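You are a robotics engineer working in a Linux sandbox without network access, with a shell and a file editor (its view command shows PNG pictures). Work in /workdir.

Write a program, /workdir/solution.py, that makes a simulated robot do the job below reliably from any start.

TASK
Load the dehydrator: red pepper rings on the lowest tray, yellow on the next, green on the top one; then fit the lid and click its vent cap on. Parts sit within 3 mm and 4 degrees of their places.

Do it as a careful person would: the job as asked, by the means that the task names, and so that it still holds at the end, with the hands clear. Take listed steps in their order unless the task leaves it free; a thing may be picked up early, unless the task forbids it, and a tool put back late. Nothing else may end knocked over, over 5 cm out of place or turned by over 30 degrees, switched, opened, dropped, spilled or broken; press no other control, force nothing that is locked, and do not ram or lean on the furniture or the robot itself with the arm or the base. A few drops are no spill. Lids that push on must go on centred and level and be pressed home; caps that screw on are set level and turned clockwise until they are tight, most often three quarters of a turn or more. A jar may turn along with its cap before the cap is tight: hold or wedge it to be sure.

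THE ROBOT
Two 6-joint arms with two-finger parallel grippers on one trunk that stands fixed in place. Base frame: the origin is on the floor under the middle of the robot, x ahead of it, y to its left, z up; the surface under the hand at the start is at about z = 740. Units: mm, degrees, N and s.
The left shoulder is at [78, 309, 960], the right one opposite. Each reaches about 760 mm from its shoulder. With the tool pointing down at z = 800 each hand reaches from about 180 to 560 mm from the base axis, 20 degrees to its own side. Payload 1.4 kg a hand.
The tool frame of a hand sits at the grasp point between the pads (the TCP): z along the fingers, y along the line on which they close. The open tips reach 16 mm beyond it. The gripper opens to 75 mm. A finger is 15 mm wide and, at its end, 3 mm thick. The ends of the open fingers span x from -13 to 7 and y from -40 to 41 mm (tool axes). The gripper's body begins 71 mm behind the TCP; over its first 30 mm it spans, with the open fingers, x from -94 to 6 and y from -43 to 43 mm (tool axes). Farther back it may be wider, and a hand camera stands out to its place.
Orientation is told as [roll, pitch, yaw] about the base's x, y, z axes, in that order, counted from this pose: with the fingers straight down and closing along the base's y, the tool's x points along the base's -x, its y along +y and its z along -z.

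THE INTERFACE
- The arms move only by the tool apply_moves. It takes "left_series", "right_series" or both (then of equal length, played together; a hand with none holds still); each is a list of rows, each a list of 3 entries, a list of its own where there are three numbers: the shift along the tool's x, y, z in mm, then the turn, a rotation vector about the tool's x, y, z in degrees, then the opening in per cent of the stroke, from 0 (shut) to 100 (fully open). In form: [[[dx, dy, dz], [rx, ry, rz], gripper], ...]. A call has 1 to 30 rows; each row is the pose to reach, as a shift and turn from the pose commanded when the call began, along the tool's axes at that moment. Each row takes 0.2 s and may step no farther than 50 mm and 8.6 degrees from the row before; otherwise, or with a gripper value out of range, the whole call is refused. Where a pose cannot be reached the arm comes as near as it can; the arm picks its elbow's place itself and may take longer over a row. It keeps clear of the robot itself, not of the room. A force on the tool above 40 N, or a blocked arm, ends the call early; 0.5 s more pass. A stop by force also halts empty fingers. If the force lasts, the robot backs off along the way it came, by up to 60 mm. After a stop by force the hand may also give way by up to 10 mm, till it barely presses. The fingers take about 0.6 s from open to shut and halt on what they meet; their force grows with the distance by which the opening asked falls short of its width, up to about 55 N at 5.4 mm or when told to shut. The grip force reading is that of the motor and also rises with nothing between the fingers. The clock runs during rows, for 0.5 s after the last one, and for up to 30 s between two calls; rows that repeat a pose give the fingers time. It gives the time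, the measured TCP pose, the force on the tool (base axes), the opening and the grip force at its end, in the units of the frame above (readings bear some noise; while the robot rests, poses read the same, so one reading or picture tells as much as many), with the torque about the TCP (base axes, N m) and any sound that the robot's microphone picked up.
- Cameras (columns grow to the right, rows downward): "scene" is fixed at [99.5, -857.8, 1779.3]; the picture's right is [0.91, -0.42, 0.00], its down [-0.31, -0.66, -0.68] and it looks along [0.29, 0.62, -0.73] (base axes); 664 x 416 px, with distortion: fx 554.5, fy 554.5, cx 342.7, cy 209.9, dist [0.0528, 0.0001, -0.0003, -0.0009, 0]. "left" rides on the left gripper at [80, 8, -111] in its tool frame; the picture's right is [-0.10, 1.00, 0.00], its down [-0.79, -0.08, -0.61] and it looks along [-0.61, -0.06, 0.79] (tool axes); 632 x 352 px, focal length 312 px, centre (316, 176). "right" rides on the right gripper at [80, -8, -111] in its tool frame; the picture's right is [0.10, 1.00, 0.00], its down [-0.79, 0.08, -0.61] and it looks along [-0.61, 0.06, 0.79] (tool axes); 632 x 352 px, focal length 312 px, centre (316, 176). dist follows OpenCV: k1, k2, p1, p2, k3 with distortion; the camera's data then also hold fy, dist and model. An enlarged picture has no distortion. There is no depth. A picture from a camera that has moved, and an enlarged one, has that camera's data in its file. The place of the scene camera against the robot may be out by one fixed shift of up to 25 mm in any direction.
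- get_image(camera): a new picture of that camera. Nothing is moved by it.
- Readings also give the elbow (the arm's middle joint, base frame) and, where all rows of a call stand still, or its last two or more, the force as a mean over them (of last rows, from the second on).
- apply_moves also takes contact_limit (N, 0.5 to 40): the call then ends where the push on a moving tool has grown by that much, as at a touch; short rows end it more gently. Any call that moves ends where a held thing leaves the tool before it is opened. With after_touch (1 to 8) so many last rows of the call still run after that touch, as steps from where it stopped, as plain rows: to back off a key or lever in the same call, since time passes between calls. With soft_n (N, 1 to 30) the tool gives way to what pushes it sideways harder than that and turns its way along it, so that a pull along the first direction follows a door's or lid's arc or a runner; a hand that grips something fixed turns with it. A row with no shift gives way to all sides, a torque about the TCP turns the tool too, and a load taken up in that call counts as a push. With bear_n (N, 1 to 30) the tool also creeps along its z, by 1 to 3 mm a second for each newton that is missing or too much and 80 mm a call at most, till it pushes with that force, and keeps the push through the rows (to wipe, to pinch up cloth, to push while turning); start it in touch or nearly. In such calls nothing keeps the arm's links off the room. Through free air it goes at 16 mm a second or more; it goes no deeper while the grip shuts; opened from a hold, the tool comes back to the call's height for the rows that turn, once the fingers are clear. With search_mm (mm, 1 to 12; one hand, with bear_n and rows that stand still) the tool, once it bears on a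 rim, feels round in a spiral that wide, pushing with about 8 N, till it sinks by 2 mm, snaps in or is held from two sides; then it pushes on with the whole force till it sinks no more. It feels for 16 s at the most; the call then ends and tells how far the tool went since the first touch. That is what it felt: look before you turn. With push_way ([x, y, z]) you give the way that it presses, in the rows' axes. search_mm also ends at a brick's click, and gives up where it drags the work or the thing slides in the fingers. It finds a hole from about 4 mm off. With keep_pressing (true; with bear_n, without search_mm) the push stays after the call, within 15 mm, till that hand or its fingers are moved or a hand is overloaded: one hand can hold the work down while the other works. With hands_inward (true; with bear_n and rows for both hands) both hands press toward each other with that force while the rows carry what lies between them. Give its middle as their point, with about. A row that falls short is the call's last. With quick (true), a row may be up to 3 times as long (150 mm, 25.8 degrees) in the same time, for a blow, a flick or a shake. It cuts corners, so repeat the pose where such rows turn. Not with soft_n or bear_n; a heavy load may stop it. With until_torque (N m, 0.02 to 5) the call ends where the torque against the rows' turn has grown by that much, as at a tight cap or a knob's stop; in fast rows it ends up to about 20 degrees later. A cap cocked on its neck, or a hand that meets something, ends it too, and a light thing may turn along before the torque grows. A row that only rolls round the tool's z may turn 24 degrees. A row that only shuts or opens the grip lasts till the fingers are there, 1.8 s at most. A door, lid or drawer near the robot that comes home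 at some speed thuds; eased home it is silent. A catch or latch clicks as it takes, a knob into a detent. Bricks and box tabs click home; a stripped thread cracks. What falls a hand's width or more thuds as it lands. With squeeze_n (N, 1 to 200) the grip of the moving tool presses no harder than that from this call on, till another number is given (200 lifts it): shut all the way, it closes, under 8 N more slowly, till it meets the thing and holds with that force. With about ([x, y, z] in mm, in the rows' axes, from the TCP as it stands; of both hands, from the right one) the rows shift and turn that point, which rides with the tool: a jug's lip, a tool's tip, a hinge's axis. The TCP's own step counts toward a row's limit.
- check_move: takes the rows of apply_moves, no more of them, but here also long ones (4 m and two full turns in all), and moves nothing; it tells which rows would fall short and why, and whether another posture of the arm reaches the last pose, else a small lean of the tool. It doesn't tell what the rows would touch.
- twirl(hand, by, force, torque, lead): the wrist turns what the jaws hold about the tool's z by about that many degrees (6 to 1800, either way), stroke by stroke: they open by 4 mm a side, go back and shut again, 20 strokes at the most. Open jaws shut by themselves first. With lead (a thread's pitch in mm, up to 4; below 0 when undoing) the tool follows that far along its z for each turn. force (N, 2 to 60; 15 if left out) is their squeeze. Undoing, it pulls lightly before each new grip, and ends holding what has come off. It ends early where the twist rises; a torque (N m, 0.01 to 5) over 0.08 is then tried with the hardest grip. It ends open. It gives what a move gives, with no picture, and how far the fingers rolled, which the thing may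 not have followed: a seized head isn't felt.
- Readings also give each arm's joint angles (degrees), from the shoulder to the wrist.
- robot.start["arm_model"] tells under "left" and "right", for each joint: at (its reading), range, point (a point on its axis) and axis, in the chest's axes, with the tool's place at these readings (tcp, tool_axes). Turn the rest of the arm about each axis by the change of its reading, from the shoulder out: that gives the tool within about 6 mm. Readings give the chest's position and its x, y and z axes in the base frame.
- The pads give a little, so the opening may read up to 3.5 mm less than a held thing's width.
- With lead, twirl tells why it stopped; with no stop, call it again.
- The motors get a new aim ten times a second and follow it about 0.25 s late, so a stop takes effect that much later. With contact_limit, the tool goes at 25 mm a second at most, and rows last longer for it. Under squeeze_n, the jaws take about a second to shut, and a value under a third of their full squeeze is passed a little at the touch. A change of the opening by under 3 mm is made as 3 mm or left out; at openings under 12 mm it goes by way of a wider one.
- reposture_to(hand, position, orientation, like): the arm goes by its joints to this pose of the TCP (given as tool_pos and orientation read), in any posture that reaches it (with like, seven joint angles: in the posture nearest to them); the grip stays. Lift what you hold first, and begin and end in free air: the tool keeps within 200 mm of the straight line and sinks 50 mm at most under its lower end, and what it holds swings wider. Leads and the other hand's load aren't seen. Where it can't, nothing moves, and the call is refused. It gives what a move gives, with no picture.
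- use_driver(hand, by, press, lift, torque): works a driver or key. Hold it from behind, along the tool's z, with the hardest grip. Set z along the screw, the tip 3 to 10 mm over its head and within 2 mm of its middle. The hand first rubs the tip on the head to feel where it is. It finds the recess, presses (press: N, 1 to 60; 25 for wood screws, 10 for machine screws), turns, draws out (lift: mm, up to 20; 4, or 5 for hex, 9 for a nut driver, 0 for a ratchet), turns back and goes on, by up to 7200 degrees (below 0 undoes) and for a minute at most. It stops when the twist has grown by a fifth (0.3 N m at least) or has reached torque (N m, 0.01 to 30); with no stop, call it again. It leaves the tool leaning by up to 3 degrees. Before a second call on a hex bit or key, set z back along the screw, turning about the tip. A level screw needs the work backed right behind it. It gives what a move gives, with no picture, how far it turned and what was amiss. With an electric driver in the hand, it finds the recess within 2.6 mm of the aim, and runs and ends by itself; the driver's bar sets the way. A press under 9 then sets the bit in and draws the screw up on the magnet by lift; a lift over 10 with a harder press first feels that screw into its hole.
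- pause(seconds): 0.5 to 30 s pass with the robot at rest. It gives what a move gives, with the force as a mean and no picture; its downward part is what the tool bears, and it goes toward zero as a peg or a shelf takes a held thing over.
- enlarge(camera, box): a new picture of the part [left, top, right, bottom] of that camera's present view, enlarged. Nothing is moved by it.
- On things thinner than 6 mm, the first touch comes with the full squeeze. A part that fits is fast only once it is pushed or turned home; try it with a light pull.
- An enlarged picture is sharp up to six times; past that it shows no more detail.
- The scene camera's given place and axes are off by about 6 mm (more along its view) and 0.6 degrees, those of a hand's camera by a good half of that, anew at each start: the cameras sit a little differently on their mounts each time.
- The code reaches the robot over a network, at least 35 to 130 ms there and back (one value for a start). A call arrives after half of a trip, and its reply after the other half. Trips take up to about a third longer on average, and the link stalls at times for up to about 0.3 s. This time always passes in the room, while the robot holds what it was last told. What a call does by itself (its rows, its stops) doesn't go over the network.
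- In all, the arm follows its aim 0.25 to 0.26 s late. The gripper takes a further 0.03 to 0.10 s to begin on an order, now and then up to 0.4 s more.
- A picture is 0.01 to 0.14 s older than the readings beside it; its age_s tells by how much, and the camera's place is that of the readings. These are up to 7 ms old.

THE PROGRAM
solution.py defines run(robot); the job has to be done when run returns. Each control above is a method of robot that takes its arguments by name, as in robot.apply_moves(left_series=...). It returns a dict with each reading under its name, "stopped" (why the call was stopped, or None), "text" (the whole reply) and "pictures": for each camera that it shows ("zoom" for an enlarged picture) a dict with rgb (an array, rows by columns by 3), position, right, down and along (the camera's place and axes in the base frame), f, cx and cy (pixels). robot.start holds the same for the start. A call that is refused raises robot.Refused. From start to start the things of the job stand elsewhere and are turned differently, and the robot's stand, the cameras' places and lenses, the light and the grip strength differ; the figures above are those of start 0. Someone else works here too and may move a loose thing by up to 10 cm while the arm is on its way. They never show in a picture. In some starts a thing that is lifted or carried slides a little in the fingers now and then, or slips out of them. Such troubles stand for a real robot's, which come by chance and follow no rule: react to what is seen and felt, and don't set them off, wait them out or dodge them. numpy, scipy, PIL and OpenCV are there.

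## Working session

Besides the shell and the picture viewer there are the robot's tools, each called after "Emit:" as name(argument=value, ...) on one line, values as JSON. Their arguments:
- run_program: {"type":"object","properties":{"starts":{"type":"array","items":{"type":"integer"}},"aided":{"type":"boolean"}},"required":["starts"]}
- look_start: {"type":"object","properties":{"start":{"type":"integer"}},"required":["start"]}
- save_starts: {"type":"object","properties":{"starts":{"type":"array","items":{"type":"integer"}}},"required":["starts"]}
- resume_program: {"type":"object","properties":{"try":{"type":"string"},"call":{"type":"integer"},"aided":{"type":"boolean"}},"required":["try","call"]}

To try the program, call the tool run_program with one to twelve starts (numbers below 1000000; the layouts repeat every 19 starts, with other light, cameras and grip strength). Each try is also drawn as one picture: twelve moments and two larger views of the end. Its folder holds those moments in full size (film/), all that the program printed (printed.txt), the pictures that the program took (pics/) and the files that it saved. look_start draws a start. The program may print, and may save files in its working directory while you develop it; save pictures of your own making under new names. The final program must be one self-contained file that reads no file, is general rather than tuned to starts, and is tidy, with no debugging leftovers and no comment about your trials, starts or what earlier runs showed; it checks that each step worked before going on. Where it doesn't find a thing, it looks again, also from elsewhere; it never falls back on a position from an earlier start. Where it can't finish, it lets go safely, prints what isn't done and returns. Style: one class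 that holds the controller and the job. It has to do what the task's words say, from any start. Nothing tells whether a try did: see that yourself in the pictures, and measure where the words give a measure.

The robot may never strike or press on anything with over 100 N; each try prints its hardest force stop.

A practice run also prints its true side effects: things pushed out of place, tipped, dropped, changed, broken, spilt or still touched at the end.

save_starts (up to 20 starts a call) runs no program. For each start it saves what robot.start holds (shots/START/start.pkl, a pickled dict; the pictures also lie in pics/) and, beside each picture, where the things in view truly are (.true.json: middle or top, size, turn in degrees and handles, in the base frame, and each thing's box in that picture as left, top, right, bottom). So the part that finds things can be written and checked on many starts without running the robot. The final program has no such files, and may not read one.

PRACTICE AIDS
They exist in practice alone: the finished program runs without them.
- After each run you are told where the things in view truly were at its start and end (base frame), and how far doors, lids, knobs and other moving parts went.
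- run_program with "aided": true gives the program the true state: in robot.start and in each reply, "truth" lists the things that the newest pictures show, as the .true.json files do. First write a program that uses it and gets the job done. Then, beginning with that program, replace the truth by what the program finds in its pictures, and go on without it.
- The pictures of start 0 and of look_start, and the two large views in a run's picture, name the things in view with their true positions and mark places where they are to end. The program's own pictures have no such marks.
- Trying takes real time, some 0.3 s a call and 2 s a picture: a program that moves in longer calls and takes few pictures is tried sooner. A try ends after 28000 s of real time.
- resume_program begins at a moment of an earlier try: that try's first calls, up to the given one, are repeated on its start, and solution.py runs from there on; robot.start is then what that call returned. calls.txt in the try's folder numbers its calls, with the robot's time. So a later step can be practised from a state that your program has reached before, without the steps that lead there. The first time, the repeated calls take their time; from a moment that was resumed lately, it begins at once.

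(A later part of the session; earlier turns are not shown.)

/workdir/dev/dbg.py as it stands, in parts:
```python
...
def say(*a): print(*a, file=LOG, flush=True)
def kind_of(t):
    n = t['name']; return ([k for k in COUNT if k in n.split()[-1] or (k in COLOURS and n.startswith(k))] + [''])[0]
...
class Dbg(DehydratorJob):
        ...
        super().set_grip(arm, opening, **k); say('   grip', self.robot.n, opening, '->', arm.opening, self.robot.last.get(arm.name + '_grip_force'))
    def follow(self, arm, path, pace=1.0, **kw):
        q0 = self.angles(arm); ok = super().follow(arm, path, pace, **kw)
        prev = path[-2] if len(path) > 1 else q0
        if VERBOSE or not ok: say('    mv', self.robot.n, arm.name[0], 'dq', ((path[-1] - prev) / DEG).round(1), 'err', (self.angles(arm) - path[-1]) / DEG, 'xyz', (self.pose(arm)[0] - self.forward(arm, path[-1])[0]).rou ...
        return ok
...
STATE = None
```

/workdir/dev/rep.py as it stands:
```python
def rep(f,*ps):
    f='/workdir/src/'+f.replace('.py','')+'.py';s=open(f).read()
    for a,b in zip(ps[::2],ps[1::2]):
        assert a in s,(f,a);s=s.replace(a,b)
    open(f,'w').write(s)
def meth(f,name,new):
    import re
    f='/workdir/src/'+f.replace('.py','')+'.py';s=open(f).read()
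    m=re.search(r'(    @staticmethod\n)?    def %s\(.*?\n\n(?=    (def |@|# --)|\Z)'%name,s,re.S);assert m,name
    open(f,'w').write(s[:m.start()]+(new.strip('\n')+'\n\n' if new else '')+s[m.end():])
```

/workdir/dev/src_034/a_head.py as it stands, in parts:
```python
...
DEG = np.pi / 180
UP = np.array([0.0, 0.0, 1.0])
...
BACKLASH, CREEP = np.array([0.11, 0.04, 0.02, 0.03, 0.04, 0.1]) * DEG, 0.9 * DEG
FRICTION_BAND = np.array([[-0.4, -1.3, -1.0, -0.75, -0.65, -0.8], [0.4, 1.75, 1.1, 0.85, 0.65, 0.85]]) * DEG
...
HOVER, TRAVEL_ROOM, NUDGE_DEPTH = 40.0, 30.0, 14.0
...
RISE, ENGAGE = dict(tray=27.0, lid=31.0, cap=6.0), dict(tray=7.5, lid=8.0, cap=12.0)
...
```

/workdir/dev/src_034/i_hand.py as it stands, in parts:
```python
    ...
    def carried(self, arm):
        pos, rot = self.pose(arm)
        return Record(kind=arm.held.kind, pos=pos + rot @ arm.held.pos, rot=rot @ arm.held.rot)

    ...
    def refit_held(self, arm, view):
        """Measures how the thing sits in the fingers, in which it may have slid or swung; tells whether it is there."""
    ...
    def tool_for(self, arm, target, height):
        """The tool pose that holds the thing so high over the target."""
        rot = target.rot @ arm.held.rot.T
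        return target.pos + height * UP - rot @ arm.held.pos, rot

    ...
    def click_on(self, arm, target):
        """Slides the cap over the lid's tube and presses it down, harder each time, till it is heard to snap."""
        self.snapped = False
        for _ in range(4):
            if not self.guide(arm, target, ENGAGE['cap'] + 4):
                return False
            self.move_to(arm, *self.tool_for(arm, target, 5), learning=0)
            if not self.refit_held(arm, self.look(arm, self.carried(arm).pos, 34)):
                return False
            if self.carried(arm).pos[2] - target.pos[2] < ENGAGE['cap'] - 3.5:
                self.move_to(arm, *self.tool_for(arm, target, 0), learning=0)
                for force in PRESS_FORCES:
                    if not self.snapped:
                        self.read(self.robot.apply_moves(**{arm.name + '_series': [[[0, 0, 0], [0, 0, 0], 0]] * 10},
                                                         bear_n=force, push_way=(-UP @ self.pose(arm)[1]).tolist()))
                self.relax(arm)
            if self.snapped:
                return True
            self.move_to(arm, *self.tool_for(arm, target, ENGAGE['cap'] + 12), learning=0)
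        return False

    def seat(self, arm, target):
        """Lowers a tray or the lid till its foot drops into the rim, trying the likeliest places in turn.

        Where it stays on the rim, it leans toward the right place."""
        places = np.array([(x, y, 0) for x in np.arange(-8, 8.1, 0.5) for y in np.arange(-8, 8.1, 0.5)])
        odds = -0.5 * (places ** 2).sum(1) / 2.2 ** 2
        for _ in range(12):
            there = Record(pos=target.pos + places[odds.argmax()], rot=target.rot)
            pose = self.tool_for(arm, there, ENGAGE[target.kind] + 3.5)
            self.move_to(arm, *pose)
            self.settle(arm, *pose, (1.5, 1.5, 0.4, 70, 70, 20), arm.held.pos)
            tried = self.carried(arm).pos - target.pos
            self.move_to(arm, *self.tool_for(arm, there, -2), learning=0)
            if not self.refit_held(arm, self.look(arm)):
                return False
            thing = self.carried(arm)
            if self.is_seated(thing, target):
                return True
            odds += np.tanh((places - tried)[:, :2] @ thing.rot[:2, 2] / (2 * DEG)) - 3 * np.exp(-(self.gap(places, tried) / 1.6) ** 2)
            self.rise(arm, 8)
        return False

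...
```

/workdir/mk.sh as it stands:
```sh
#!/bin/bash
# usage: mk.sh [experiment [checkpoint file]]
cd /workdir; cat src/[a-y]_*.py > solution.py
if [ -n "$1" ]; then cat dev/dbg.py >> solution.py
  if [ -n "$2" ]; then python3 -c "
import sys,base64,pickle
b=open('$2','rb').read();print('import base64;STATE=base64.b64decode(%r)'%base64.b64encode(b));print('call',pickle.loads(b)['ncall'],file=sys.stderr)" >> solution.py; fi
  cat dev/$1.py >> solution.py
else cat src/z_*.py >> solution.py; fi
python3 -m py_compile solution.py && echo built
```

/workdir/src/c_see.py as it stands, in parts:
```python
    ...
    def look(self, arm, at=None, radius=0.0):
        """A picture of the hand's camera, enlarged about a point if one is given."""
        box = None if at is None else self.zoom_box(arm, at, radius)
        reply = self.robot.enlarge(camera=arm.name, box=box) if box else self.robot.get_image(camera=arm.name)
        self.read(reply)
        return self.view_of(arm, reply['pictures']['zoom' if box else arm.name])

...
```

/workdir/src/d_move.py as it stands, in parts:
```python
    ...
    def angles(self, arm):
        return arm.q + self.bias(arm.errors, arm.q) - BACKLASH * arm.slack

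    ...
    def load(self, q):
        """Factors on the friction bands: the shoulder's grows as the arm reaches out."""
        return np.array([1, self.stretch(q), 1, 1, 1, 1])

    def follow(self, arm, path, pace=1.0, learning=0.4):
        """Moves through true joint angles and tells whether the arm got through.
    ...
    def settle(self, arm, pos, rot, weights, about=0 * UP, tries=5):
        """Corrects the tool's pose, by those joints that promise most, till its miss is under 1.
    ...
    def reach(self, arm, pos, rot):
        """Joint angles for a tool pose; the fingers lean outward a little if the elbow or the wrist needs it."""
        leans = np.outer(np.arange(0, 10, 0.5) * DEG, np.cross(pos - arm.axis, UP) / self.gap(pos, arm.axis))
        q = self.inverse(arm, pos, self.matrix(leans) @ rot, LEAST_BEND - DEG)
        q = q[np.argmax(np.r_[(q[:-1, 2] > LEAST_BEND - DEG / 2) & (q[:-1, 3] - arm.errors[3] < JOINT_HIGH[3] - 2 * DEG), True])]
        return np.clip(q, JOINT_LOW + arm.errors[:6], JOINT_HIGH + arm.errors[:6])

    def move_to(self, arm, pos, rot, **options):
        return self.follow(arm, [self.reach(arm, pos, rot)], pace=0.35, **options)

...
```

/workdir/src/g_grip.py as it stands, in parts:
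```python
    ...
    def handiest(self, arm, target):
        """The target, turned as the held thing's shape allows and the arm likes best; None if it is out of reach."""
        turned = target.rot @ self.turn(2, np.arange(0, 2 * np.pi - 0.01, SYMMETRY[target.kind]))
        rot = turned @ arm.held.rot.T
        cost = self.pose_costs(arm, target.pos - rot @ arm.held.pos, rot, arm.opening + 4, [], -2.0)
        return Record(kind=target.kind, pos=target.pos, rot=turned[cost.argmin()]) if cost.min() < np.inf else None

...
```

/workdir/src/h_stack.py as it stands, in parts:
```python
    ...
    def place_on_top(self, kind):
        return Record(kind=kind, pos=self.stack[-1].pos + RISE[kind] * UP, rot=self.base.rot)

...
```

```bash
cd /workdir/dev; cat > exp.py <<'EOF'
class X(Dbg):
    def lower(j, arm, depth, step, pre):
        pos, rot = j.pose(arm)
        change = j.reach(arm, pos - depth * UP, rot) - j.angles(arm)
        way = np.sign(change) * (abs(change) > 0.15 * DEG)
        trail = np.select([way > 0, way < 0], FRICTION_BAND, 0) * j.load(arm.q)
        lead = -pre * trail
        for z in np.linspace(0, depth, 1 + int(np.ceil(depth / step)))[1:]:
            q0 = arm.q
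            command = np.where(way != 0, arm.q + j.reach(arm, pos - z * UP, rot) - j.angles(arm) + lead, arm.command)
            j.send(arm, np.linspace(np.where(way != 0, arm.q + lead, arm.command), command, 4))
            arm.slack = np.clip(arm.slack + (arm.q - q0) / BACKLASH, -1, 1)
            lead = np.clip(arm.command - arm.q, -trail - 0.6 * DEG, -trail + 0.6 * DEG)
            j.rec(arm)
        j.send(arm, [arm.q - arm.band.mean(0) * j.load(arm.q)]); j.rec(arm)
    def rec(j, arm): j.path.append(j.carried(arm).pos)
    def main(j):
        arm = j.left; rng = np.random.default_rng(1)
        j.refit_held(arm, j.look(arm))
        target = j.handiest(arm, j.place_on_top('lid'))
        send = j.send
        def slow(arm, commands, **k):
            for c in commands:
                q0 = arm.q; ok = send(arm, [c], **k); arm.slack = np.clip(arm.slack + (arm.q - q0) / BACKLASH, -1, 1); j.rec(arm)
            return ok
        res = {}
        for n in range(8):
            there = Record(pos=target.pos + np.r_[rng.uniform(-60, 30), rng.uniform(-60, 60), 18], rot=target.rot)
            for v in ('abs', 'rel', 'loop .8', 'loop 1.'):
                j.move_to(arm, *j.tool_for(arm, there, 40))
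                pose = j.tool_for(arm, there, 11.5)
                j.move_to(arm, *pose)
                j.settle(arm, *pose, (1.5, 1.5, 0.4, 70, 70, 20), arm.held.pos)
                j.path = []; j.rec(arm)
                if v == 'abs':
                    j.send = slow; j.follow(arm, [j.reach(arm, *j.tool_for(arm, there, -2))], pace=0.07, learning=0)
                elif v == 'rel':
                    pos, rot = j.pose(arm)
                    j.send = slow; j.follow(arm, [j.reach(arm, pos - 13.5 * UP, rot)], pace=0.07, learning=0)
                else: j.lower(arm, 13.5, 2.7, float(v[4:]))
                j.send = send
                p = np.array(j.path) - there.pos; inn = p[:, 2] < 8
                worst = np.hypot(*p[inn, :2].T).max(); res.setdefault(v, []).append(worst)
                say('RES', n, v, 'worst %.1f' % worst, ' '.join('(%.1f %.1f %.1f)' % tuple(x) for x in p[:9]))
        for v in res: print(v, np.round(res[v], 1), np.mean(res[v]).round(2))
def run(robot): X(robot, STATE).main()
EOF
cd ..; ./mk.sh exp dev/state.pkl
```

```text
builtcall 734
```

Emit:
resume_program(try="035_start22", call=734)

```text
start 22: the program ran to its end; ended at 1914 s after 367 calls; force stops 0; side effects: dh lid is still touched; picture: runs/037_start22/film.png
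truly, at the start (base frame, mm): dehydrator base middle [463.0, 318.0, 771.0], turned -90.0 degrees; drying tray middle [333.0, 542.0, 757.0], turned 2.0 degrees; red pepper ring middle [375.0, -50.0, 758.0], turned 10.0 degrees; red pepper ring middle [334.0, 32.0, 758.0], turned -80.0 degrees; red pepper ring middle [278.0, -242.0, 748.0], turned -157.0 degrees; red pepper ring middle [341.0, 121.0, 758.0], turned -136.0 degrees; drying tray middle [327.0, 813.0, 757.0], turned 87.0 degrees; yellow pepper ring middle [640.0, 239.0, 748.0], turned -147.0 degrees; yellow pepper ring middle [414.0, -199.0, 755.0], turned -148.0 degrees; yellow pepper ring middle [288.0, -48.0, 758.0], turned 36.0 degrees; yellow pepper ring middle [494.0, -150.0, 758.0], turned -175.0 degrees; drying tray middle [576.0, 608.0, 757.0], turned 12.0 degrees; green pepper ring middle [498.0, 31.0, 758.0], turned -98.0 degrees; green pepper ring middle [666.0, -178.0, 748.0], turned 41.0 degrees; green pepper ring middle [518.0, 154.0, 755.0], turned -107.0 degrees; green pepper ring middle [420.0, 150.0, 758.0], turned 99.0 degrees
truly, at the end (base frame, mm): dehydrator base middle [463.0, 318.0, 771.0], turned -90.0 degrees; drying tray middle [462.0, 317.0, 812.0], turned -40.0 degrees; red pepper ring middle [424.0, 279.0, 807.0], turned 91.0 degrees; red pepper ring middle [501.0, 356.0, 807.0], turned 1.0 degrees; red pepper ring middle [500.0, 278.0, 807.0], turned -89.0 degrees; red pepper ring middle [424.0, 355.0, 807.0], turned -92.0 degrees; drying tray middle [462.0, 317.0, 839.0], turned 30.0 degrees; yellow pepper ring middle [500.0, 279.0, 834.0], turned -180.0 degrees; yellow pepper ring middle [423.0, 356.0, 834.0], turned -1.0 degrees; yellow pepper ring middle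 [423.0, 279.0, 834.0], turned 89.0 degrees; yellow pepper ring middle [501.0, 357.0, 834.0], turned -89.0 degrees; drying tray middle [463.0, 317.0, 866.0], turned -20.0 degrees; green pepper ring middle [501.0, 278.0, 861.0], turned -91.0 degrees; green pepper ring middle [425.0, 278.0, 861.0], turned 90.0 degrees; green pepper ring middle [502.0, 356.0, 861.0], turned -89.0 degrees; green pepper ring middle [424.0, 356.0, 861.0], turned 89.0 degrees
abs [1.7 1.1 0.6 0.7 1.5 1.3 1.5 1.7] 1.26
rel [1.  1.3 1.  1.2 0.8 0.9 0.9 1.6] 1.08
loop .8 [0.9 1.1 0.7 1.4 0.8 0.7 1.  1. ] 0.95
loop 1. [0.9 0.7 1.1 1.2 0.5 0.6 1.1 1.1] 0.89
```

```bash
cd /workdir; cat runs/037_start22/printed.txt; grep RES runs/037_start22/log.txt | cut -c1-200
```

```text
abs [1.7 1.1 0.6 0.7 1.5 1.3 1.5 1.7] 1.26
rel [1.  1.3 1.  1.2 0.8 0.9 0.9 1.6] 1.08
loop .8 [0.9 1.1 0.7 1.4 0.8 0.7 1.  1. ] 0.95
loop 1. [0.9 0.7 1.1 1.2 0.5 0.6 1.1 1.1] 0.89
RES 0 abs worst 1.7 (0.2 0.0 9.6) (-0.2 1.0 9.6) (0.6 1.4 9.6) (0.6 1.4 7.9) (0.9 1.5 6.4) (-1.4 0.6 0.7) (-0.4 0.8 0.7) (0.1 0.9 0.5) (0.2 0.9 0.6)
RES 0 rel worst 1.0 (0.3 0.5 12.7) (0.3 0.4 12.8) (0.3 0.5 12.6) (-0.5 0.3 6.1) (0.8 0.5 5.3) (0.5 0.5 4.1) (0.5 0.5 3.9) (0.0 0.4 2.5) (0.3 0.5 0.4)
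RES 0 loop .8 worst 0.9 (0.2 -0.1 12.5) (0.8 -0.0 10.0) (0.9 -0.0 7.9) (-0.0 -0.2 2.4) (-0.1 -0.2 2.4) (0.9 -0.0 1.4) (0.6 -0.1 0.9)
RES 0 loop 1. worst 0.9 (0.2 -0.1 13.2) (0.4 -0.1 13.2) (0.8 0.1 7.9) (0.7 0.1 3.6) (-0.6 -0.1 1.2) (-0.7 -0.1 1.1) (-0.6 -0.4 1.0)
RES 1 abs worst 1.1 (0.3 -0.2 11.8) (-0.1 -0.2 10.8) (-0.8 -0.2 7.0) (-0.2 -0.1 5.8) (-0.4 -0.1 2.8) (-0.3 -0.1 0.0) (0.1 -0.0 -0.1) (-1.1 -0.2 -2.9) (-0.7 -0.1 -4.4)
RES 1 rel worst 1.3 (-0.1 0.2 12.5) (-0.2 0.1 12.2) (-1.3 -0.0 8.4) (-1.2 -0.0 5.7) (-1.2 -0.0 2.6) (-1.3 -0.0 0.1) (-1.1 0.0 -1.4) (-1.1 -0.1 -2.0) (-0.4 0.0 -2.7)
RES 1 loop .8 worst 1.1 (-0.0 0.0 9.6) (0.8 0.2 7.2) (-0.2 0.1 3.3) (-0.3 0.1 0.8) (0.4 0.2 -0.9) (0.7 0.2 -2.8) (0.9 0.6 -2.7)
RES 1 loop 1. worst 0.7 (0.0 -0.1 12.3) (0.4 -0.2 7.9) (0.4 -0.2 7.8) (0.7 -0.1 6.6) (0.1 -0.2 4.2) (0.3 -0.2 0.6) (0.4 0.2 0.5)
RES 2 abs worst 0.6 (0.2 -0.1 11.2) (0.1 -0.3 10.9) (0.1 -0.3 9.2) (0.9 -0.3 8.1) (-0.3 -0.1 3.6) (0.3 -0.0 2.5) (0.0 0.0 1.6) (-0.2 -0.0 0.2) (-0.4 -0.3 -1.3)
RES 2 rel worst 1.0 (0.4 0.0 12.4) (0.5 0.1 12.4) (-0.7 0.2 9.0) (-0.3 0.2 6.7) (-0.9 0.2 2.9) (-0.9 0.2 -0.4) (-0.4 0.2 -0.4) (-0.6 0.2 -2.3) (-1.0 0.2 -3.2)
RES 2 loop .8 worst 0.7 (-0.2 0.2 12.7) (0.4 0.2 10.2) (0.1 0.2 7.7) (0.5 0.2 6.1) (-0.3 0.3 1.7) (-0.4 0.3 0.3) (-0.3 0.6 0.4)
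RES 2 loop 1. worst 1.1 (0.4 0.1 12.5) (1.6 0.0 9.6) (1.0 0.3 7.9) (-0.9 0.3 4.5) (0.6 0.3 3.9) (0.5 0.3 -0.7) (0.9 0.4 -0.6)
RES 3 abs worst 0.7 (-0.4 -0.1 11.6) (-0.5 -0.1 11.6) (-0.7 -0.1 8.8) (-0.3 0.0 7.3) (-0.3 0.1 3.1) (-0.0 0.1 2.9) (-0.1 0.1 1.9) (-0.7 0.2 1.3) (-0.6 0.2 1.4)
RES 3 rel worst 1.2 (-0.5 0.0 11.1) (-0.8 0.0 11.2) (-0.6 -0.0 10.2) (-0.4 -0.0 9.1) (-0.8 -0.0 7.3) (-0.6 -0.0 5.2) (-1.2 -0.0 1.3) (-0.7 -0.0 1.5) (-0.7 -0.0 1.5)
RES 3 loop .8 worst 1.4 (-0.4 0.2 11.9) (-0.4 0.2 12.0) (-1.3 0.1 0.5) (-1.3 0.1 -0.2) (-1.3 0.1 -0.2) (-1.3 0.1 -0.6) (-1.4 0.1 -0.7)
RES 3 loop 1. worst 1.2 (0.0 0.2 10.1) (0.9 0.5 8.9) (-0.5 0.5 2.0) (-0.2 0.5 2.0) (1.1 0.5 0.9) (-0.8 0.6 -3.6) (-0.3 0.7 -3.7)
RES 4 abs worst 1.5 (-0.3 0.2 12.3) (-0.4 0.2 12.2) (0.1 0.1 11.1) (-1.4 0.3 7.0) (-0.3 0.2 6.2) (-0.5 0.2 2.8) (-0.2 0.2 2.8) (-0.2 0.2 2.4) (-0.1 0.2 1.4)
RES 4 rel worst 0.8 (0.3 -0.1 12.7) (0.1 0.0 12.1) (-0.0 0.1 10.7) (0.1 0.0 8.2) (-0.8 0.3 4.1) (-0.3 0.2 3.8) (-0.4 0.3 3.6) (-0.2 0.2 3.1) (-0.1 0.2 2.6)
RES 4 loop .8 worst 0.8 (0.1 0.5 11.5) (0.3 0.5 11.0) (1.0 0.4 8.6) (-0.5 0.6 1.6) (-0.1 0.5 1.4) (0.2 0.5 -0.4) (0.5 0.5 -0.6)
RES 4 loop 1. worst 0.5 (0.2 -0.1 11.8) (0.9 -0.2 9.5) (0.3 -0.1 5.5) (0.3 -0.1 3.2) (0.5 -0.1 2.0) (-0.3 -0.0 -2.0) (0.0 0.2 -2.2)
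RES 5 abs worst 1.3 (-0.4 0.0 10.5) (-0.5 0.0 10.5) (-0.4 0.1 10.4) (0.3 0.1 9.6) (-0.2 0.3 5.5) (-0.4 0.3 2.5) (-0.1 0.3 2.5) (-0.1 0.3 2.5) (-0.3 0.3 1.2)
RES 5 rel worst 0.9 (0.3 -0.3 12.7) (0.1 -0.3 12.4) (-0.1 -0.5 11.8) (0.4 -0.4 10.1) (-0.5 -0.4 5.4) (-0.3 -0.4 3.2) (0.3 -0.4 3.4) (0.2 -0.4 2.5) (0.4 -0.4 2.0)
RES 5 loop .8 worst 0.7 (-0.1 -0.1 11.1) (0.2 -0.1 10.4) (0.7 -0.0 6.0) (-0.2 -0.1 0.9) (0.0 -0.0 0.8) (0.1 -0.1 -3.4) (0.5 -0.2 -3.3)
RES 5 loop 1. worst 0.6 (-0.3 0.1 10.1) (0.0 0.1 7.7) (0.4 0.1 5.2) (-0.4 0.1 2.0) (-0.4 0.1 -0.2) (0.0 0.1 -1.3) (0.3 0.5 -1.3)
RES 6 abs worst 1.5 (-0.6 0.1 12.3) (-0.6 0.2 11.9) (-1.0 0.2 9.2) (-1.4 0.1 5.5) (-0.5 0.3 5.1) (-1.5 0.1 0.8) (-0.7 0.1 1.1) (-0.1 -0.4 1.0) (-0.4 -0.4 -1.0)
RES 6 rel worst 0.9 (0.2 -0.1 11.9) (-0.0 -0.2 10.9) (-0.5 -0.4 9.2) (0.6 -0.3 8.4) (0.9 -0.2 7.2) (0.4 -0.3 4.5) (0.5 -0.3 4.3) (-0.3 -0.4 2.7) (-0.1 -0.3 1.5)
RES 6 loop .8 worst 1.0 (0.1 -0.2 12.2) (0.6 -0.1 9.0) (0.4 -0.1 7.3) (-0.0 -0.2 4.7) (1.0 -0.1 3.8) (0.6 -0.1 2.4) (0.7 -0.2 2.5)
RES 6 loop 1. worst 1.1 (0.0 0.5 11.6) (0.2 0.5 7.6) (-0.4 0.4 5.8) (0.1 0.5 5.0) (0.9 0.6 2.7) (-0.1 0.5 -1.5) (0.3 0.6 -1.5)
RES 7 abs worst 1.7 (-0.4 -0.0 12.1) (-1.1 -0.0 10.1) (-1.1 -0.0 7.7) (-1.1 -0.0 4.9) (-0.9 0.2 2.2) (-1.1 0.1 -0.5) (-1.0 0.2 -1.5) (-1.1 0.8 -1.5) (-1.1 0.8 -1.5)
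RES 7 rel worst 1.6 (0.1 0.4 11.5) (0.3 0.4 10.7) (-0.8 0.3 8.0) (-1.0 0.3 5.3) (-1.6 0.3 1.5) (-1.1 0.3 -0.9) (-0.8 0.3 -1.2) (-0.8 0.3 -1.5) (-0.7 0.5 -1.8)
RES 7 loop .8 worst 1.0 (0.1 0.3 11.3) (0.3 0.4 7.6) (0.3 0.4 7.0) (0.4 0.4 5.1) (0.1 0.4 1.7) (0.6 0.4 0.5) (0.7 0.7 0.5)
RES 7 loop 1. worst 1.1 (0.3 0.1 11.8) (0.8 -0.0 7.8) (0.2 -0.0 5.5) (0.8 -0.0 5.0) (0.1 -0.0 1.9) (0.7 -0.0 0.4) (1.1 0.2 0.4)
```

```bash
cd /workdir/dev; cat > p36.py <<'EOF'
from rep import *
meth('d_move','move_to','''
    def move_to(self, arm, pos, rot, pace=0.15, learning=0.4):
        return self.follow(arm, [self.reach(arm, pos, rot)], pace, learning)
''')
meth('d_move','rise','''
    def rise(self, arm, height=HOVER, **options):
        pos, rot = self.pose(arm)
        return self.move_to(arm, pos + height * UP, rot, **options)

    def ease(self, arm, target, height):
        """Moves the held thing straight up or down to that height over the target, so slowly that the joints keep in step."""
        self.rise(arm, (target.pos - self.carried(arm).pos)[2] + height, pace=0.06, learning=0)
''')
rep('i_hand','''            self.move_to(arm, *self.tool_for(arm, there, -2), learning=0)
''','''            self.ease(arm, target, -2)
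''','''            self.rise(arm, 8)
''','''            self.ease(arm, target, ENGAGE[target.kind] + 4)
''','''            self.move_to(arm, *self.tool_for(arm, target, 5), learning=0)
''','''            self.ease(arm, target, 5)
''','''                self.move_to(arm, *self.tool_for(arm, target, 0), learning=0)
''','''                self.ease(arm, target, 0)
''','''            self.move_to(arm, *self.tool_for(arm, target, ENGAGE['cap'] + 12), learning=0)
''','''            self.ease(arm, target, ENGAGE['cap'] + 12)
''')
EOF
python3 p36.py; cat > exp.py <<'EOF'
class X(Dbg):
    def trays(j):
        j.look(j.left); return np.array(sorted([x['centre'] for x in j.robot.truth if kind_of(x) == 'tray'], key=lambda c: c[2]))[:, :2]
    def main(j):
        arm = j.left
        j.refit_held(arm, j.look(arm))
        target = j.handiest(arm, j.place_on_top('lid'))
        for n in range(8):
            t0 = j.trays(); n0 = j.robot.n
            ok = j.seat(arm, target); t1 = j.trays(); c = j.carried(arm).pos - target.pos
            j.ease(arm, target, 14); t2 = j.trays()
            j.rise(arm, 26); j.refit_held(arm, j.look(arm))
            print(n, ok, j.robot.n - n0, c.round(1), 'before', t0[-1], 'seat', (t1 - t0)[-1], 'lift', (t2 - t1)[-1])
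            target.pos = target.pos + np.r_[(t2 - t0)[-1], 0]
def run(robot): X(robot, STATE).main()
EOF
cd ..; ./mk.sh exp dev/state.pkl
```

```text
builtcall 734
```

Emit:
resume_program(try="035_start22", call=734, aided=true)

```text
start 22: the program crashed; ended at 1403 s after 2 calls; force stops 0; side effects: dh lid is still touched; picture: runs/038_start22/film.png
truly, at the start (base frame, mm): dehydrator base middle [463.0, 318.0, 771.0], turned -90.0 degrees; drying tray middle [333.0, 542.0, 757.0], turned 2.0 degrees; red pepper ring middle [375.0, -50.0, 758.0], turned 10.0 degrees; red pepper ring middle [334.0, 32.0, 758.0], turned -80.0 degrees; red pepper ring middle [278.0, -242.0, 748.0], turned -157.0 degrees; red pepper ring middle [341.0, 121.0, 758.0], turned -136.0 degrees; drying tray middle [327.0, 813.0, 757.0], turned 87.0 degrees; yellow pepper ring middle [640.0, 239.0, 748.0], turned -147.0 degrees; yellow pepper ring middle [414.0, -199.0, 755.0], turned -148.0 degrees; yellow pepper ring middle [288.0, -48.0, 758.0], turned 36.0 degrees; yellow pepper ring middle [494.0, -150.0, 758.0], turned -175.0 degrees; drying tray middle [576.0, 608.0, 757.0], turned 12.0 degrees; green pepper ring middle [498.0, 31.0, 758.0], turned -98.0 degrees; green pepper ring middle [666.0, -178.0, 748.0], turned 41.0 degrees; green pepper ring middle [518.0, 154.0, 755.0], turned -107.0 degrees; green pepper ring middle [420.0, 150.0, 758.0], turned 99.0 degrees
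truly, at the end (base frame, mm): dehydrator base middle [463.0, 318.0, 771.0], turned -90.0 degrees; drying tray middle [462.0, 317.0, 812.0], turned -40.0 degrees; red pepper ring middle [424.0, 279.0, 807.0], turned 91.0 degrees; red pepper ring middle [501.0, 356.0, 807.0], turned 1.0 degrees; red pepper ring middle [500.0, 278.0, 807.0], turned -89.0 degrees; red pepper ring middle [424.0, 355.0, 807.0], turned -92.0 degrees; drying tray middle [462.0, 317.0, 839.0], turned 30.0 degrees; yellow pepper ring middle [500.0, 279.0, 834.0], turned -180.0 degrees; yellow pepper ring middle [423.0, 356.0, 834.0], turned -1.0 degrees; yellow pepper ring middle [423.0, 279.0, 834.0], turned 89.0 degrees; yellow pepper ring middle [501.0, 357.0, 834.0], turned -89.0 degrees; drying tray middle [463.0, 317.0, 866.0], turned -20.0 degrees; green pepper ring middle [501.0, 278.0, 861.0], turned -91.0 degrees; green pepper ring middle [425.0, 278.0, 861.0], turned 90.0 degrees; green pepper ring middle [502.0, 356.0, 861.0], turned -89.0 degrees; green pepper ring middle [424.0, 356.0, 861.0], turned 89.0 degrees
Traceback (most recent call last):
  File "solution.py", line 1771, in run
    def run(robot): X(robot, STATE).main()
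                    ~~~~~~~~~~~~~~~~~~~~^^
  File "solution.py", line 1766, in main
    ok = j.seat(arm, target); t1 = j.trays(); c = j.carried(arm).pos - target.pos
  File "solution.py", line 1744, in g
    self.tag = name; r = f(self, *a, **k)
                         ~^^^^^^^^^^^^^^^
  File "solution.py", line 1458, in seat
    self.move_to(arm, *pose)
    ~~~~~~~~~~~~^^^^^^^^^^^^
  File "solution.py", line 706, in move_to
    return self.follow(arm, [self.reach(arm, pos, rot)], pace, learning)
           ~~~~~~~~~~~^^^^^^^^^^^^^^^^^^^^^^^^^^^^^^^^^^^^^^^^^^^^^^^^^^
TypeError: Dbg.follow() takes from 3 to 4 positional arguments but 5 were given
```

```bash
cd /workdir; ls runs | tail -3; cat runs/038_start22/printed.txt
```

```text
036_start22
037_start22
038_start22
Traceback (most recent call last):
  File "solution.py", line 1771, in run
    def run(robot): X(robot, STATE).main()
                    ~~~~~~~~~~~~~~~~~~~~^^
  File "solution.py", line 1766, in main
    ok = j.seat(arm, target); t1 = j.trays(); c = j.carried(arm).pos - target.pos
  File "solution.py", line 1744, in g
    self.tag = name; r = f(self, *a, **k)
                         ~^^^^^^^^^^^^^^^
  File "solution.py", line 1458, in seat
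    self.move_to(arm, *pose)
    ~~~~~~~~~~~~^^^^^^^^^^^^
  File "solution.py", line 706, in move_to
    return self.follow(arm, [self.reach(arm, pos, rot)], pace, learning)
           ~~~~~~~~~~~^^^^^^^^^^^^^^^^^^^^^^^^^^^^^^^^^^^^^^^^^^^^^^^^^^
TypeError: Dbg.follow() takes from 3 to 4 positional arguments but 5 were given
```

```bash
cd /workdir; sed -i 's/def follow(self, arm, path, pace=1.0, \*\*kw):/def follow(self, arm, path, *a, **kw):/; s/super().follow(arm, path, pace, \*\*kw)/super().follow(arm, path, *a, **kw)/' dev/dbg.py; ./mk.sh exp dev/state.pkl
```

```text
builtcall 734
```

Emit:
resume_program(try="035_start22", call=734, aided=true)

```text
start 22: the program ran to its end; ended at 1693 s after 150 calls; force stops 0; side effects: dh lid is still touched; picture: runs/039_start22/film.png
truly, at the start (base frame, mm): dehydrator base middle [463.0, 318.0, 771.0], turned -90.0 degrees; drying tray middle [333.0, 542.0, 757.0], turned 2.0 degrees; red pepper ring middle [375.0, -50.0, 758.0], turned 10.0 degrees; red pepper ring middle [334.0, 32.0, 758.0], turned -80.0 degrees; red pepper ring middle [278.0, -242.0, 748.0], turned -157.0 degrees; red pepper ring middle [341.0, 121.0, 758.0], turned -136.0 degrees; drying tray middle [327.0, 813.0, 757.0], turned 87.0 degrees; yellow pepper ring middle [640.0, 239.0, 748.0], turned -147.0 degrees; yellow pepper ring middle [414.0, -199.0, 755.0], turned -148.0 degrees; yellow pepper ring middle [288.0, -48.0, 758.0], turned 36.0 degrees; yellow pepper ring middle [494.0, -150.0, 758.0], turned -175.0 degrees; drying tray middle [576.0, 608.0, 757.0], turned 12.0 degrees; green pepper ring middle [498.0, 31.0, 758.0], turned -98.0 degrees; green pepper ring middle [666.0, -178.0, 748.0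], turned 41.0 degrees; green pepper ring middle [518.0, 154.0, 755.0], turned -107.0 degrees; green pepper ring middle [420.0, 150.0, 758.0], turned 99.0 degrees
truly, at the end (base frame, mm): dehydrator base middle [463.0, 318.0, 771.0], turned -90.0 degrees; drying tray middle [462.0, 317.0, 812.0], turned -41.0 degrees; drying tray middle [462.0, 317.0, 839.0], turned 30.0 degrees; yellow pepper ring middle [501.0, 279.0, 834.0], turned -180.0 degrees; yellow pepper ring middle [423.0, 358.0, 834.0], turned 2.0 degrees; yellow pepper ring middle [425.0, 281.0, 834.0], turned 91.0 degrees; yellow pepper ring middle [502.0, 357.0, 834.0], turned -90.0 degrees; drying tray middle [462.0, 318.0, 866.0], turned -20.0 degrees; green pepper ring middle [500.0, 279.0, 861.0], turned -91.0 degrees; green pepper ring middle [424.0, 280.0, 861.0], turned 91.0 degrees; green pepper ring middle [501.0, 356.0, 861.0], turned -89.0 degrees; green pepper ring middle [422.0, 358.0, 861.0], turned 91.0 degrees; dehydrator lid middle [460.0, 318.0, 929.0], turned 56.0 degrees; vent cap middle [255.0, 286.0, 749.0], turned -108.0 degrees; leaflet middle [792.0, 318.0, 873.0], turned -90.0 degrees; large maple chopping board middle [376.0, -7.0, 745.0], turned -90.0 degrees
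0 True 8 [ 0.6 -0.1 -0. ] before [463. 317.] seat [-1.  0.] lift [0. 0.]
1 True 12 [ 1.8  1.5 -0.3] before [462. 317.] seat [0. 2.] lift [0. 0.]
2 True 13 [ 0.6 -1.7 -0.3] before [462. 319.] seat [-1.  0.] lift [0. 0.]
3 True 25 [ 3.  -2.1  0.2] before [461. 319.] seat [ 0. -1.] lift [0. 0.]
4 True 14 [ 3.1 -0.8  0.4] before [461. 318.] seat [0. 0.] lift [0. 0.]
5 True 26 [3.8 0.5 0.5] before [461. 318.] seat [0. 0.] lift [0. 1.]
6 True 19 [ 5.5 -3.   2.1] before [461. 319.] seat [ 0. -2.] lift [0. 0.]
7 True 24 [6.2 0.7 1.8] before [461. 317.] seat [1. 1.] lift [0. 0.]
```

```bash
cd /workdir; cat runs/039_start22/printed.txt
```

```text
0 True 8 [ 0.6 -0.1 -0. ] before [463. 317.] seat [-1.  0.] lift [0. 0.]
1 True 12 [ 1.8  1.5 -0.3] before [462. 317.] seat [0. 2.] lift [0. 0.]
2 True 13 [ 0.6 -1.7 -0.3] before [462. 319.] seat [-1.  0.] lift [0. 0.]
3 True 25 [ 3.  -2.1  0.2] before [461. 319.] seat [ 0. -1.] lift [0. 0.]
4 True 14 [ 3.1 -0.8  0.4] before [461. 318.] seat [0. 0.] lift [0. 0.]
5 True 26 [3.8 0.5 0.5] before [461. 318.] seat [0. 0.] lift [0. 1.]
6 True 19 [ 5.5 -3.   2.1] before [461. 319.] seat [ 0. -2.] lift [0. 0.]
7 True 24 [6.2 0.7 1.8] before [461. 317.] seat [1. 1.] lift [0. 0.]
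```

```bash
cd /workdir; cut -c1-170 runs/039_start22/log.txt | head -100; ls -la --time-style=full-iso runs/039_start22 | sed -n '1,8p;$p'; ls -la --time-style=full-iso runs/038_start22 runs/037_start22 runs/036_start22 | grep -E "log.txt|v001|:$"
```

```text
   refit v1 lid [479.3 312.4 953.8] yaw 50.7 lean 0.1 d [0.1 0.3 0.3] m 0.65 s 0.60  
>seat 736 left lid [478.4 312.7 914.2] yaw 50.0 lean 0.0
   settle 0 moves [ 0.3 -0.1 -0.1] [ 0.1 -0.   0.3]
   refit v3 lid [479.1 312.6 914.1] yaw 50.3 lean 0.5 d [-0.1 -0.  -0. ] m 0.70 s 0.60  | true [462.   318.   915.25] 60.0 1
   refit v6 lid [479.8 312.5 952. ] yaw 50.3 lean 0.2 d [ 0.  -0.1  0. ] m 0.66 s 0.60  
>seat 745 left lid [477.4 312.7 914.2] yaw 50.0 lean 0.0
   settle 0 moves [ 0.3 -0.3  0.2] [0.1 0.1 0.1]
   refit v8 lid [472.9 313.  916. ] yaw 50.1 lean 0.2 d [-3.9  0.7 -0.4] m 0.50 s 0.58  
   refit v8 lid [477.4 312.4 916.4] yaw 50.1 lean 2.5 d [1.1 0.1 0. ] m 0.73 s 0.60  
   settle 0 moves [-0.5 -0.1 -1.4] [-0.   0.2 -0.1]
   refit v9 lid [479.3 314.2 913.8] yaw 49.9 lean 0.1 d [-0.1  0.   0. ] m 0.75 s 0.60  | true [461.   320.   914.25] 59.0 0
   refit v12 lid [479.9 314.4 953.8] yaw 49.9 lean 0.1 d [ 0.1 -0.   0.1] m 0.68 s 0.59  
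>seat 758 left lid [477.4 314.7 914.2] yaw 50.0 lean 0.0
   settle 0 moves [-0.1  0.4  0. ] [0.  0.1 0. ]
   refit v14 lid [471.6 318.3 916.7] yaw 50.0 lean 1.1 d [-3.3  1.8  0.1] m 0.47 s 0.59  | true [457.   320.   918.25] 57.0 4
   refit v14 lid [475.6 316.2 916.5] yaw 50.0 lean 4.3 d [-0.3 -0.3 -0.2] m 0.75 s 0.62  | true [457.   320.   918.25] 57.0 4
   settle 1 moves [ 0.1 -0.1  0.3] [ 0.2 -0.4 -0.6]
   refit v15 lid [478.1 313.  913.9] yaw 49.4 lean 0.1 d [0.2 0.3 0. ] m 0.76 s 0.61  | true [460.   319.   914.25] 57.0 0
   refit v18 lid [477.4 313.2 953.8] yaw 49.4 lean 0.6 d [-0.1  0.   0.1] m 0.72 s 0.61  
>seat 772 left lid [476.4 314.7 914.2] yaw 50.0 lean 0.0
   settle 2 moves [ 0.5  0.1 -0.6] [ 0.2 -0.  -0.3]
   refit v20 lid [471.2 315.9 916.5] yaw 49.7 lean 1.4 d [-3.6  0.5 -0.2] m 0.53 s 0.59  | true [456.   319.   918.25] 56.0 4
   refit v20 lid [475.5 315.4 916.7] yaw 49.6 lean 4.3 d [-0.2 -0.  -0.3] m 0.76 s 0.61  | true [456.   319.   918.25] 56.0 4
   settle 1 moves [-0.5 -0.3 -0.4] [ 0.2  0.3 -0.7]
   refit v21 lid [477.1 310.7 917. ] yaw 49.2 lean 0.2 d [-3.6 -1.8  0.5] m 0.43 s 0.61 FAIL | true [458.   316.   917.25] 55.0 3
   refit v21 lid [478.5 310.8 916.3] yaw 49.2 lean 2.3 d [-1.7  0.1  1.6] m 0.74 s 0.63  | true [458.   316.   917.25] 55.0 3
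   settle 2 moves [ 0.3  0.3 -0.9] [-0.2 -0.3  1.1]
   refit v22 lid [477.6 319.  920.5] yaw 51.3 lean 0.2 d [-1.2  0.1  1.1] m 0.70 s 0.62  | true [459.   324.   921.25] 58.0 0
   settle 0 moves [ 0.1 -0.6  0.3] [-0.  -0.   0.1]
   refit v23 lid [479.4 312.6 914.3] yaw 50.0 lean 0.2 d [ 0.2  0.1 -0.1] m 0.78 s 0.62  | true [461.   317.   914.25] 56.0 0
   refit v26 lid [476.7 311.7 953.8] yaw 49.9 lean 0.6 d [-0.1 -0.1  0.1] m 0.71 s 0.62  | true [458.   317.   954.25] 56.0 1
>seat 798 left lid [476.4 313.7 914.2] yaw 50.0 lean 0.0
   settle 2 moves [-0.2  0.1 -0.5] [-0.1  0.1 -0.1]
   refit v28 lid [477.  314.2 917.4] yaw 49.9 lean 2.9 d [ 0.5 -0.  -0.1] m 0.77 s 0.64  | true [457.   319.   917.25] 56.0 3
   settle 0 moves [ 0.1  0.1 -1.1] [0.1 0.2 0. ]
   refit v29 lid [479.5 312.9 914.5] yaw 50.1 lean 0.1 d [ 0.2  0.1 -0. ] m 0.72 s 0.64  | true [460.   318.   914.25] 56.0 0
   refit v32 lid [478.5 312.8 957.2] yaw 50.1 lean 0.4 d [-0.2 -0.1  0. ] m 0.70 s 0.64  | true [460.   318.   957.25] 56.0 0
>seat 813 left lid [476.4 313.7 914.2] yaw 50.0 lean 0.0
   settle 0 moves [-0.  -0.4  1. ] [0.  0.1 0.1]
   refit v34 lid [476.9 314.  917.3] yaw 50.1 lean 3.0 d [ 0.5  0.  -0. ] m 0.67 s 0.64  | true [457.   319.   917.25] 55.0 3
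   settle 0 moves [-0.4  0.1 -1.6] [-0.1  0.3 -0.2]
   refit v35 lid [478.8 317.9 919. ] yaw 50.2 lean 1.5 d [ 0.5 -0.  -0.2] m 0.77 s 0.65  | true [459.   322.   919.25] 55.0 2
   settle 1 moves [ 0.4 -0.1 -0.7] [ 0.1 -0.5  0.1]
   refit v36 lid [478.9 310.  918.8] yaw 49.9 lean 0.9 d [-2.5 -1.6  0.3] m 0.40 s 0.63 FAIL | true [459.   315.   918.25] 55.0 2
   refit v36 lid [479.6 310.1 918.7] yaw 49.8 lean 2.5 d [-2.9  0.2  1.5] m 0.72 s 0.66  | true [459.   315.   918.25] 55.0 2
   settle 5 moves [ 0.1  0.1 -0.2] [-0.1  0.2  0.4]
   refit v37 lid [480.2 314.2 914.7] yaw 50.4 lean 0.3 d [-0.1 -0.1  0.2] m 0.64 s 0.66  | true [460.   320.   914.25] 56.0 0
   refit v40 lid [477.9 314.  953.3] yaw 50.4 lean 0.7 d [-0.3 -0.1  0.1] m 0.70 s 0.65  | true [459.   319.   953.25] 56.0 1
>seat 840 left lid [476.4 314.7 914.2] yaw 50.0 lean 0.0
   settle 2 moves [0.2 0.3 0.9] [ 0.1 -0.2  0.2]
   refit v42 lid [477.9 316.7 919.5] yaw 50.4 lean 1.4 d [-0.3  0.1  0. ] m 0.65 s 0.65  | true [459.   322.   919.25] 56.0 2
   settle 5 moves [-0.3 -0.3 -0.7] [0.2 0.3 0.6]
   refit v43 lid [482.  311.7 916.3] yaw 50.5 lean 0.8 d [ 0.9 -0.   0. ] m 0.63 s 0.67  | true [462.   316.   916.25] 56.0 1
   refit v46 lid [482.1 311.4 952.2] yaw 50.5 lean 1.4 d [ 0.1  0.1 -0.1] m 0.71 s 0.67  | true [462.   316.   951.25] 56.0 1
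>seat 860 left lid [476.4 312.7 914.2] yaw 50.0 lean 0.0
   settle 3 moves [ 0.   0.3 -0.5] [-0.  -0.1 -0.1]
   refit v48 lid [479.  314.1 920.1] yaw 50.0 lean 0.7 d [-0.1  0.   0.2] m 0.60 s 0.68  | true [459.   320.   920.25] 56.0 1
   settle 3 moves [-0.4 -0.3 -1.1] [ 0.3 -0.1 -0.2]
   refit v49 lid [481.3 309.1 921.4] yaw 49.5 lean 0.5 d [0.2 0.1 0. ] m 0.66 s 0.69  | true [461.   313.   920.25] 55.0 1
   settle 2 moves [-0.4 -0.1 -0.6] [ 0.  -0.  -0.5]
   refit v50 lid [482.7 313.4 916. ] yaw 49.4 lean 0.2 d [ 0.5  0.1 -0.1] m 0.63 s 0.69  | true [462.   319.   915.25] 56.0 0
   refit v53 lid [479.2 313.1 948.7] yaw 49.5 lean 1.0 d [-0.2 -0.2  0.1] m 0.64 s 0.69  | true [460.   318.   948.25] 56.0 1
total 18520
drwxr-xr-x  4 agent agent    4096 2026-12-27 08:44:11.610209282 +0000 .
drwxr-xr-x 98 agent agent    4096 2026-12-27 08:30:45.546184359 +0000 ..
-rw-r--r--  1 agent agent   20481 1970-01-01 00:00:00.000000000 +0000 calls.txt
drwxr-xr-x  2 agent agent    4096 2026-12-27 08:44:11.594209281 +0000 film
-rw-r--r--  1 agent agent 1150357 1970-01-01 00:00:00.000000000 +0000 film.png
-rw-r--r--  1 agent agent    5536 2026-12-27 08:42:15.230205683 +0000 log.txt
drwxr-xr-x  2 agent agent    4096 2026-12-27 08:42:15.187865245 +0000 pics
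-rw-r--r--  1 agent agent  333166 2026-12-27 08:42:15.212925834 +0000 v053.pkl
runs/036_start22:
-rw-r--r--  1 agent agent    1362 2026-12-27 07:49:18.815697149 +0000 log.txt
-rw-r--r--  1 agent agent  335680 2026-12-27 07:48:22.726776473 +0000 v001.pkl
runs/037_start22:
-rw-r--r--  1 agent agent    6345 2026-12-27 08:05:29.652109639 +0000 log.txt
-rw-r--r--  1 agent agent  333931 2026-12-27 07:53:13.007877783 +0000 v001.pkl
runs/038_start22:
-rw-r--r--  1 agent agent    143 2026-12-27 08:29:15.468532954 +0000 log.txt
-rw-r--r--  1 agent agent 336435 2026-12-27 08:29:14.830999676 +0000 v001.pkl
```

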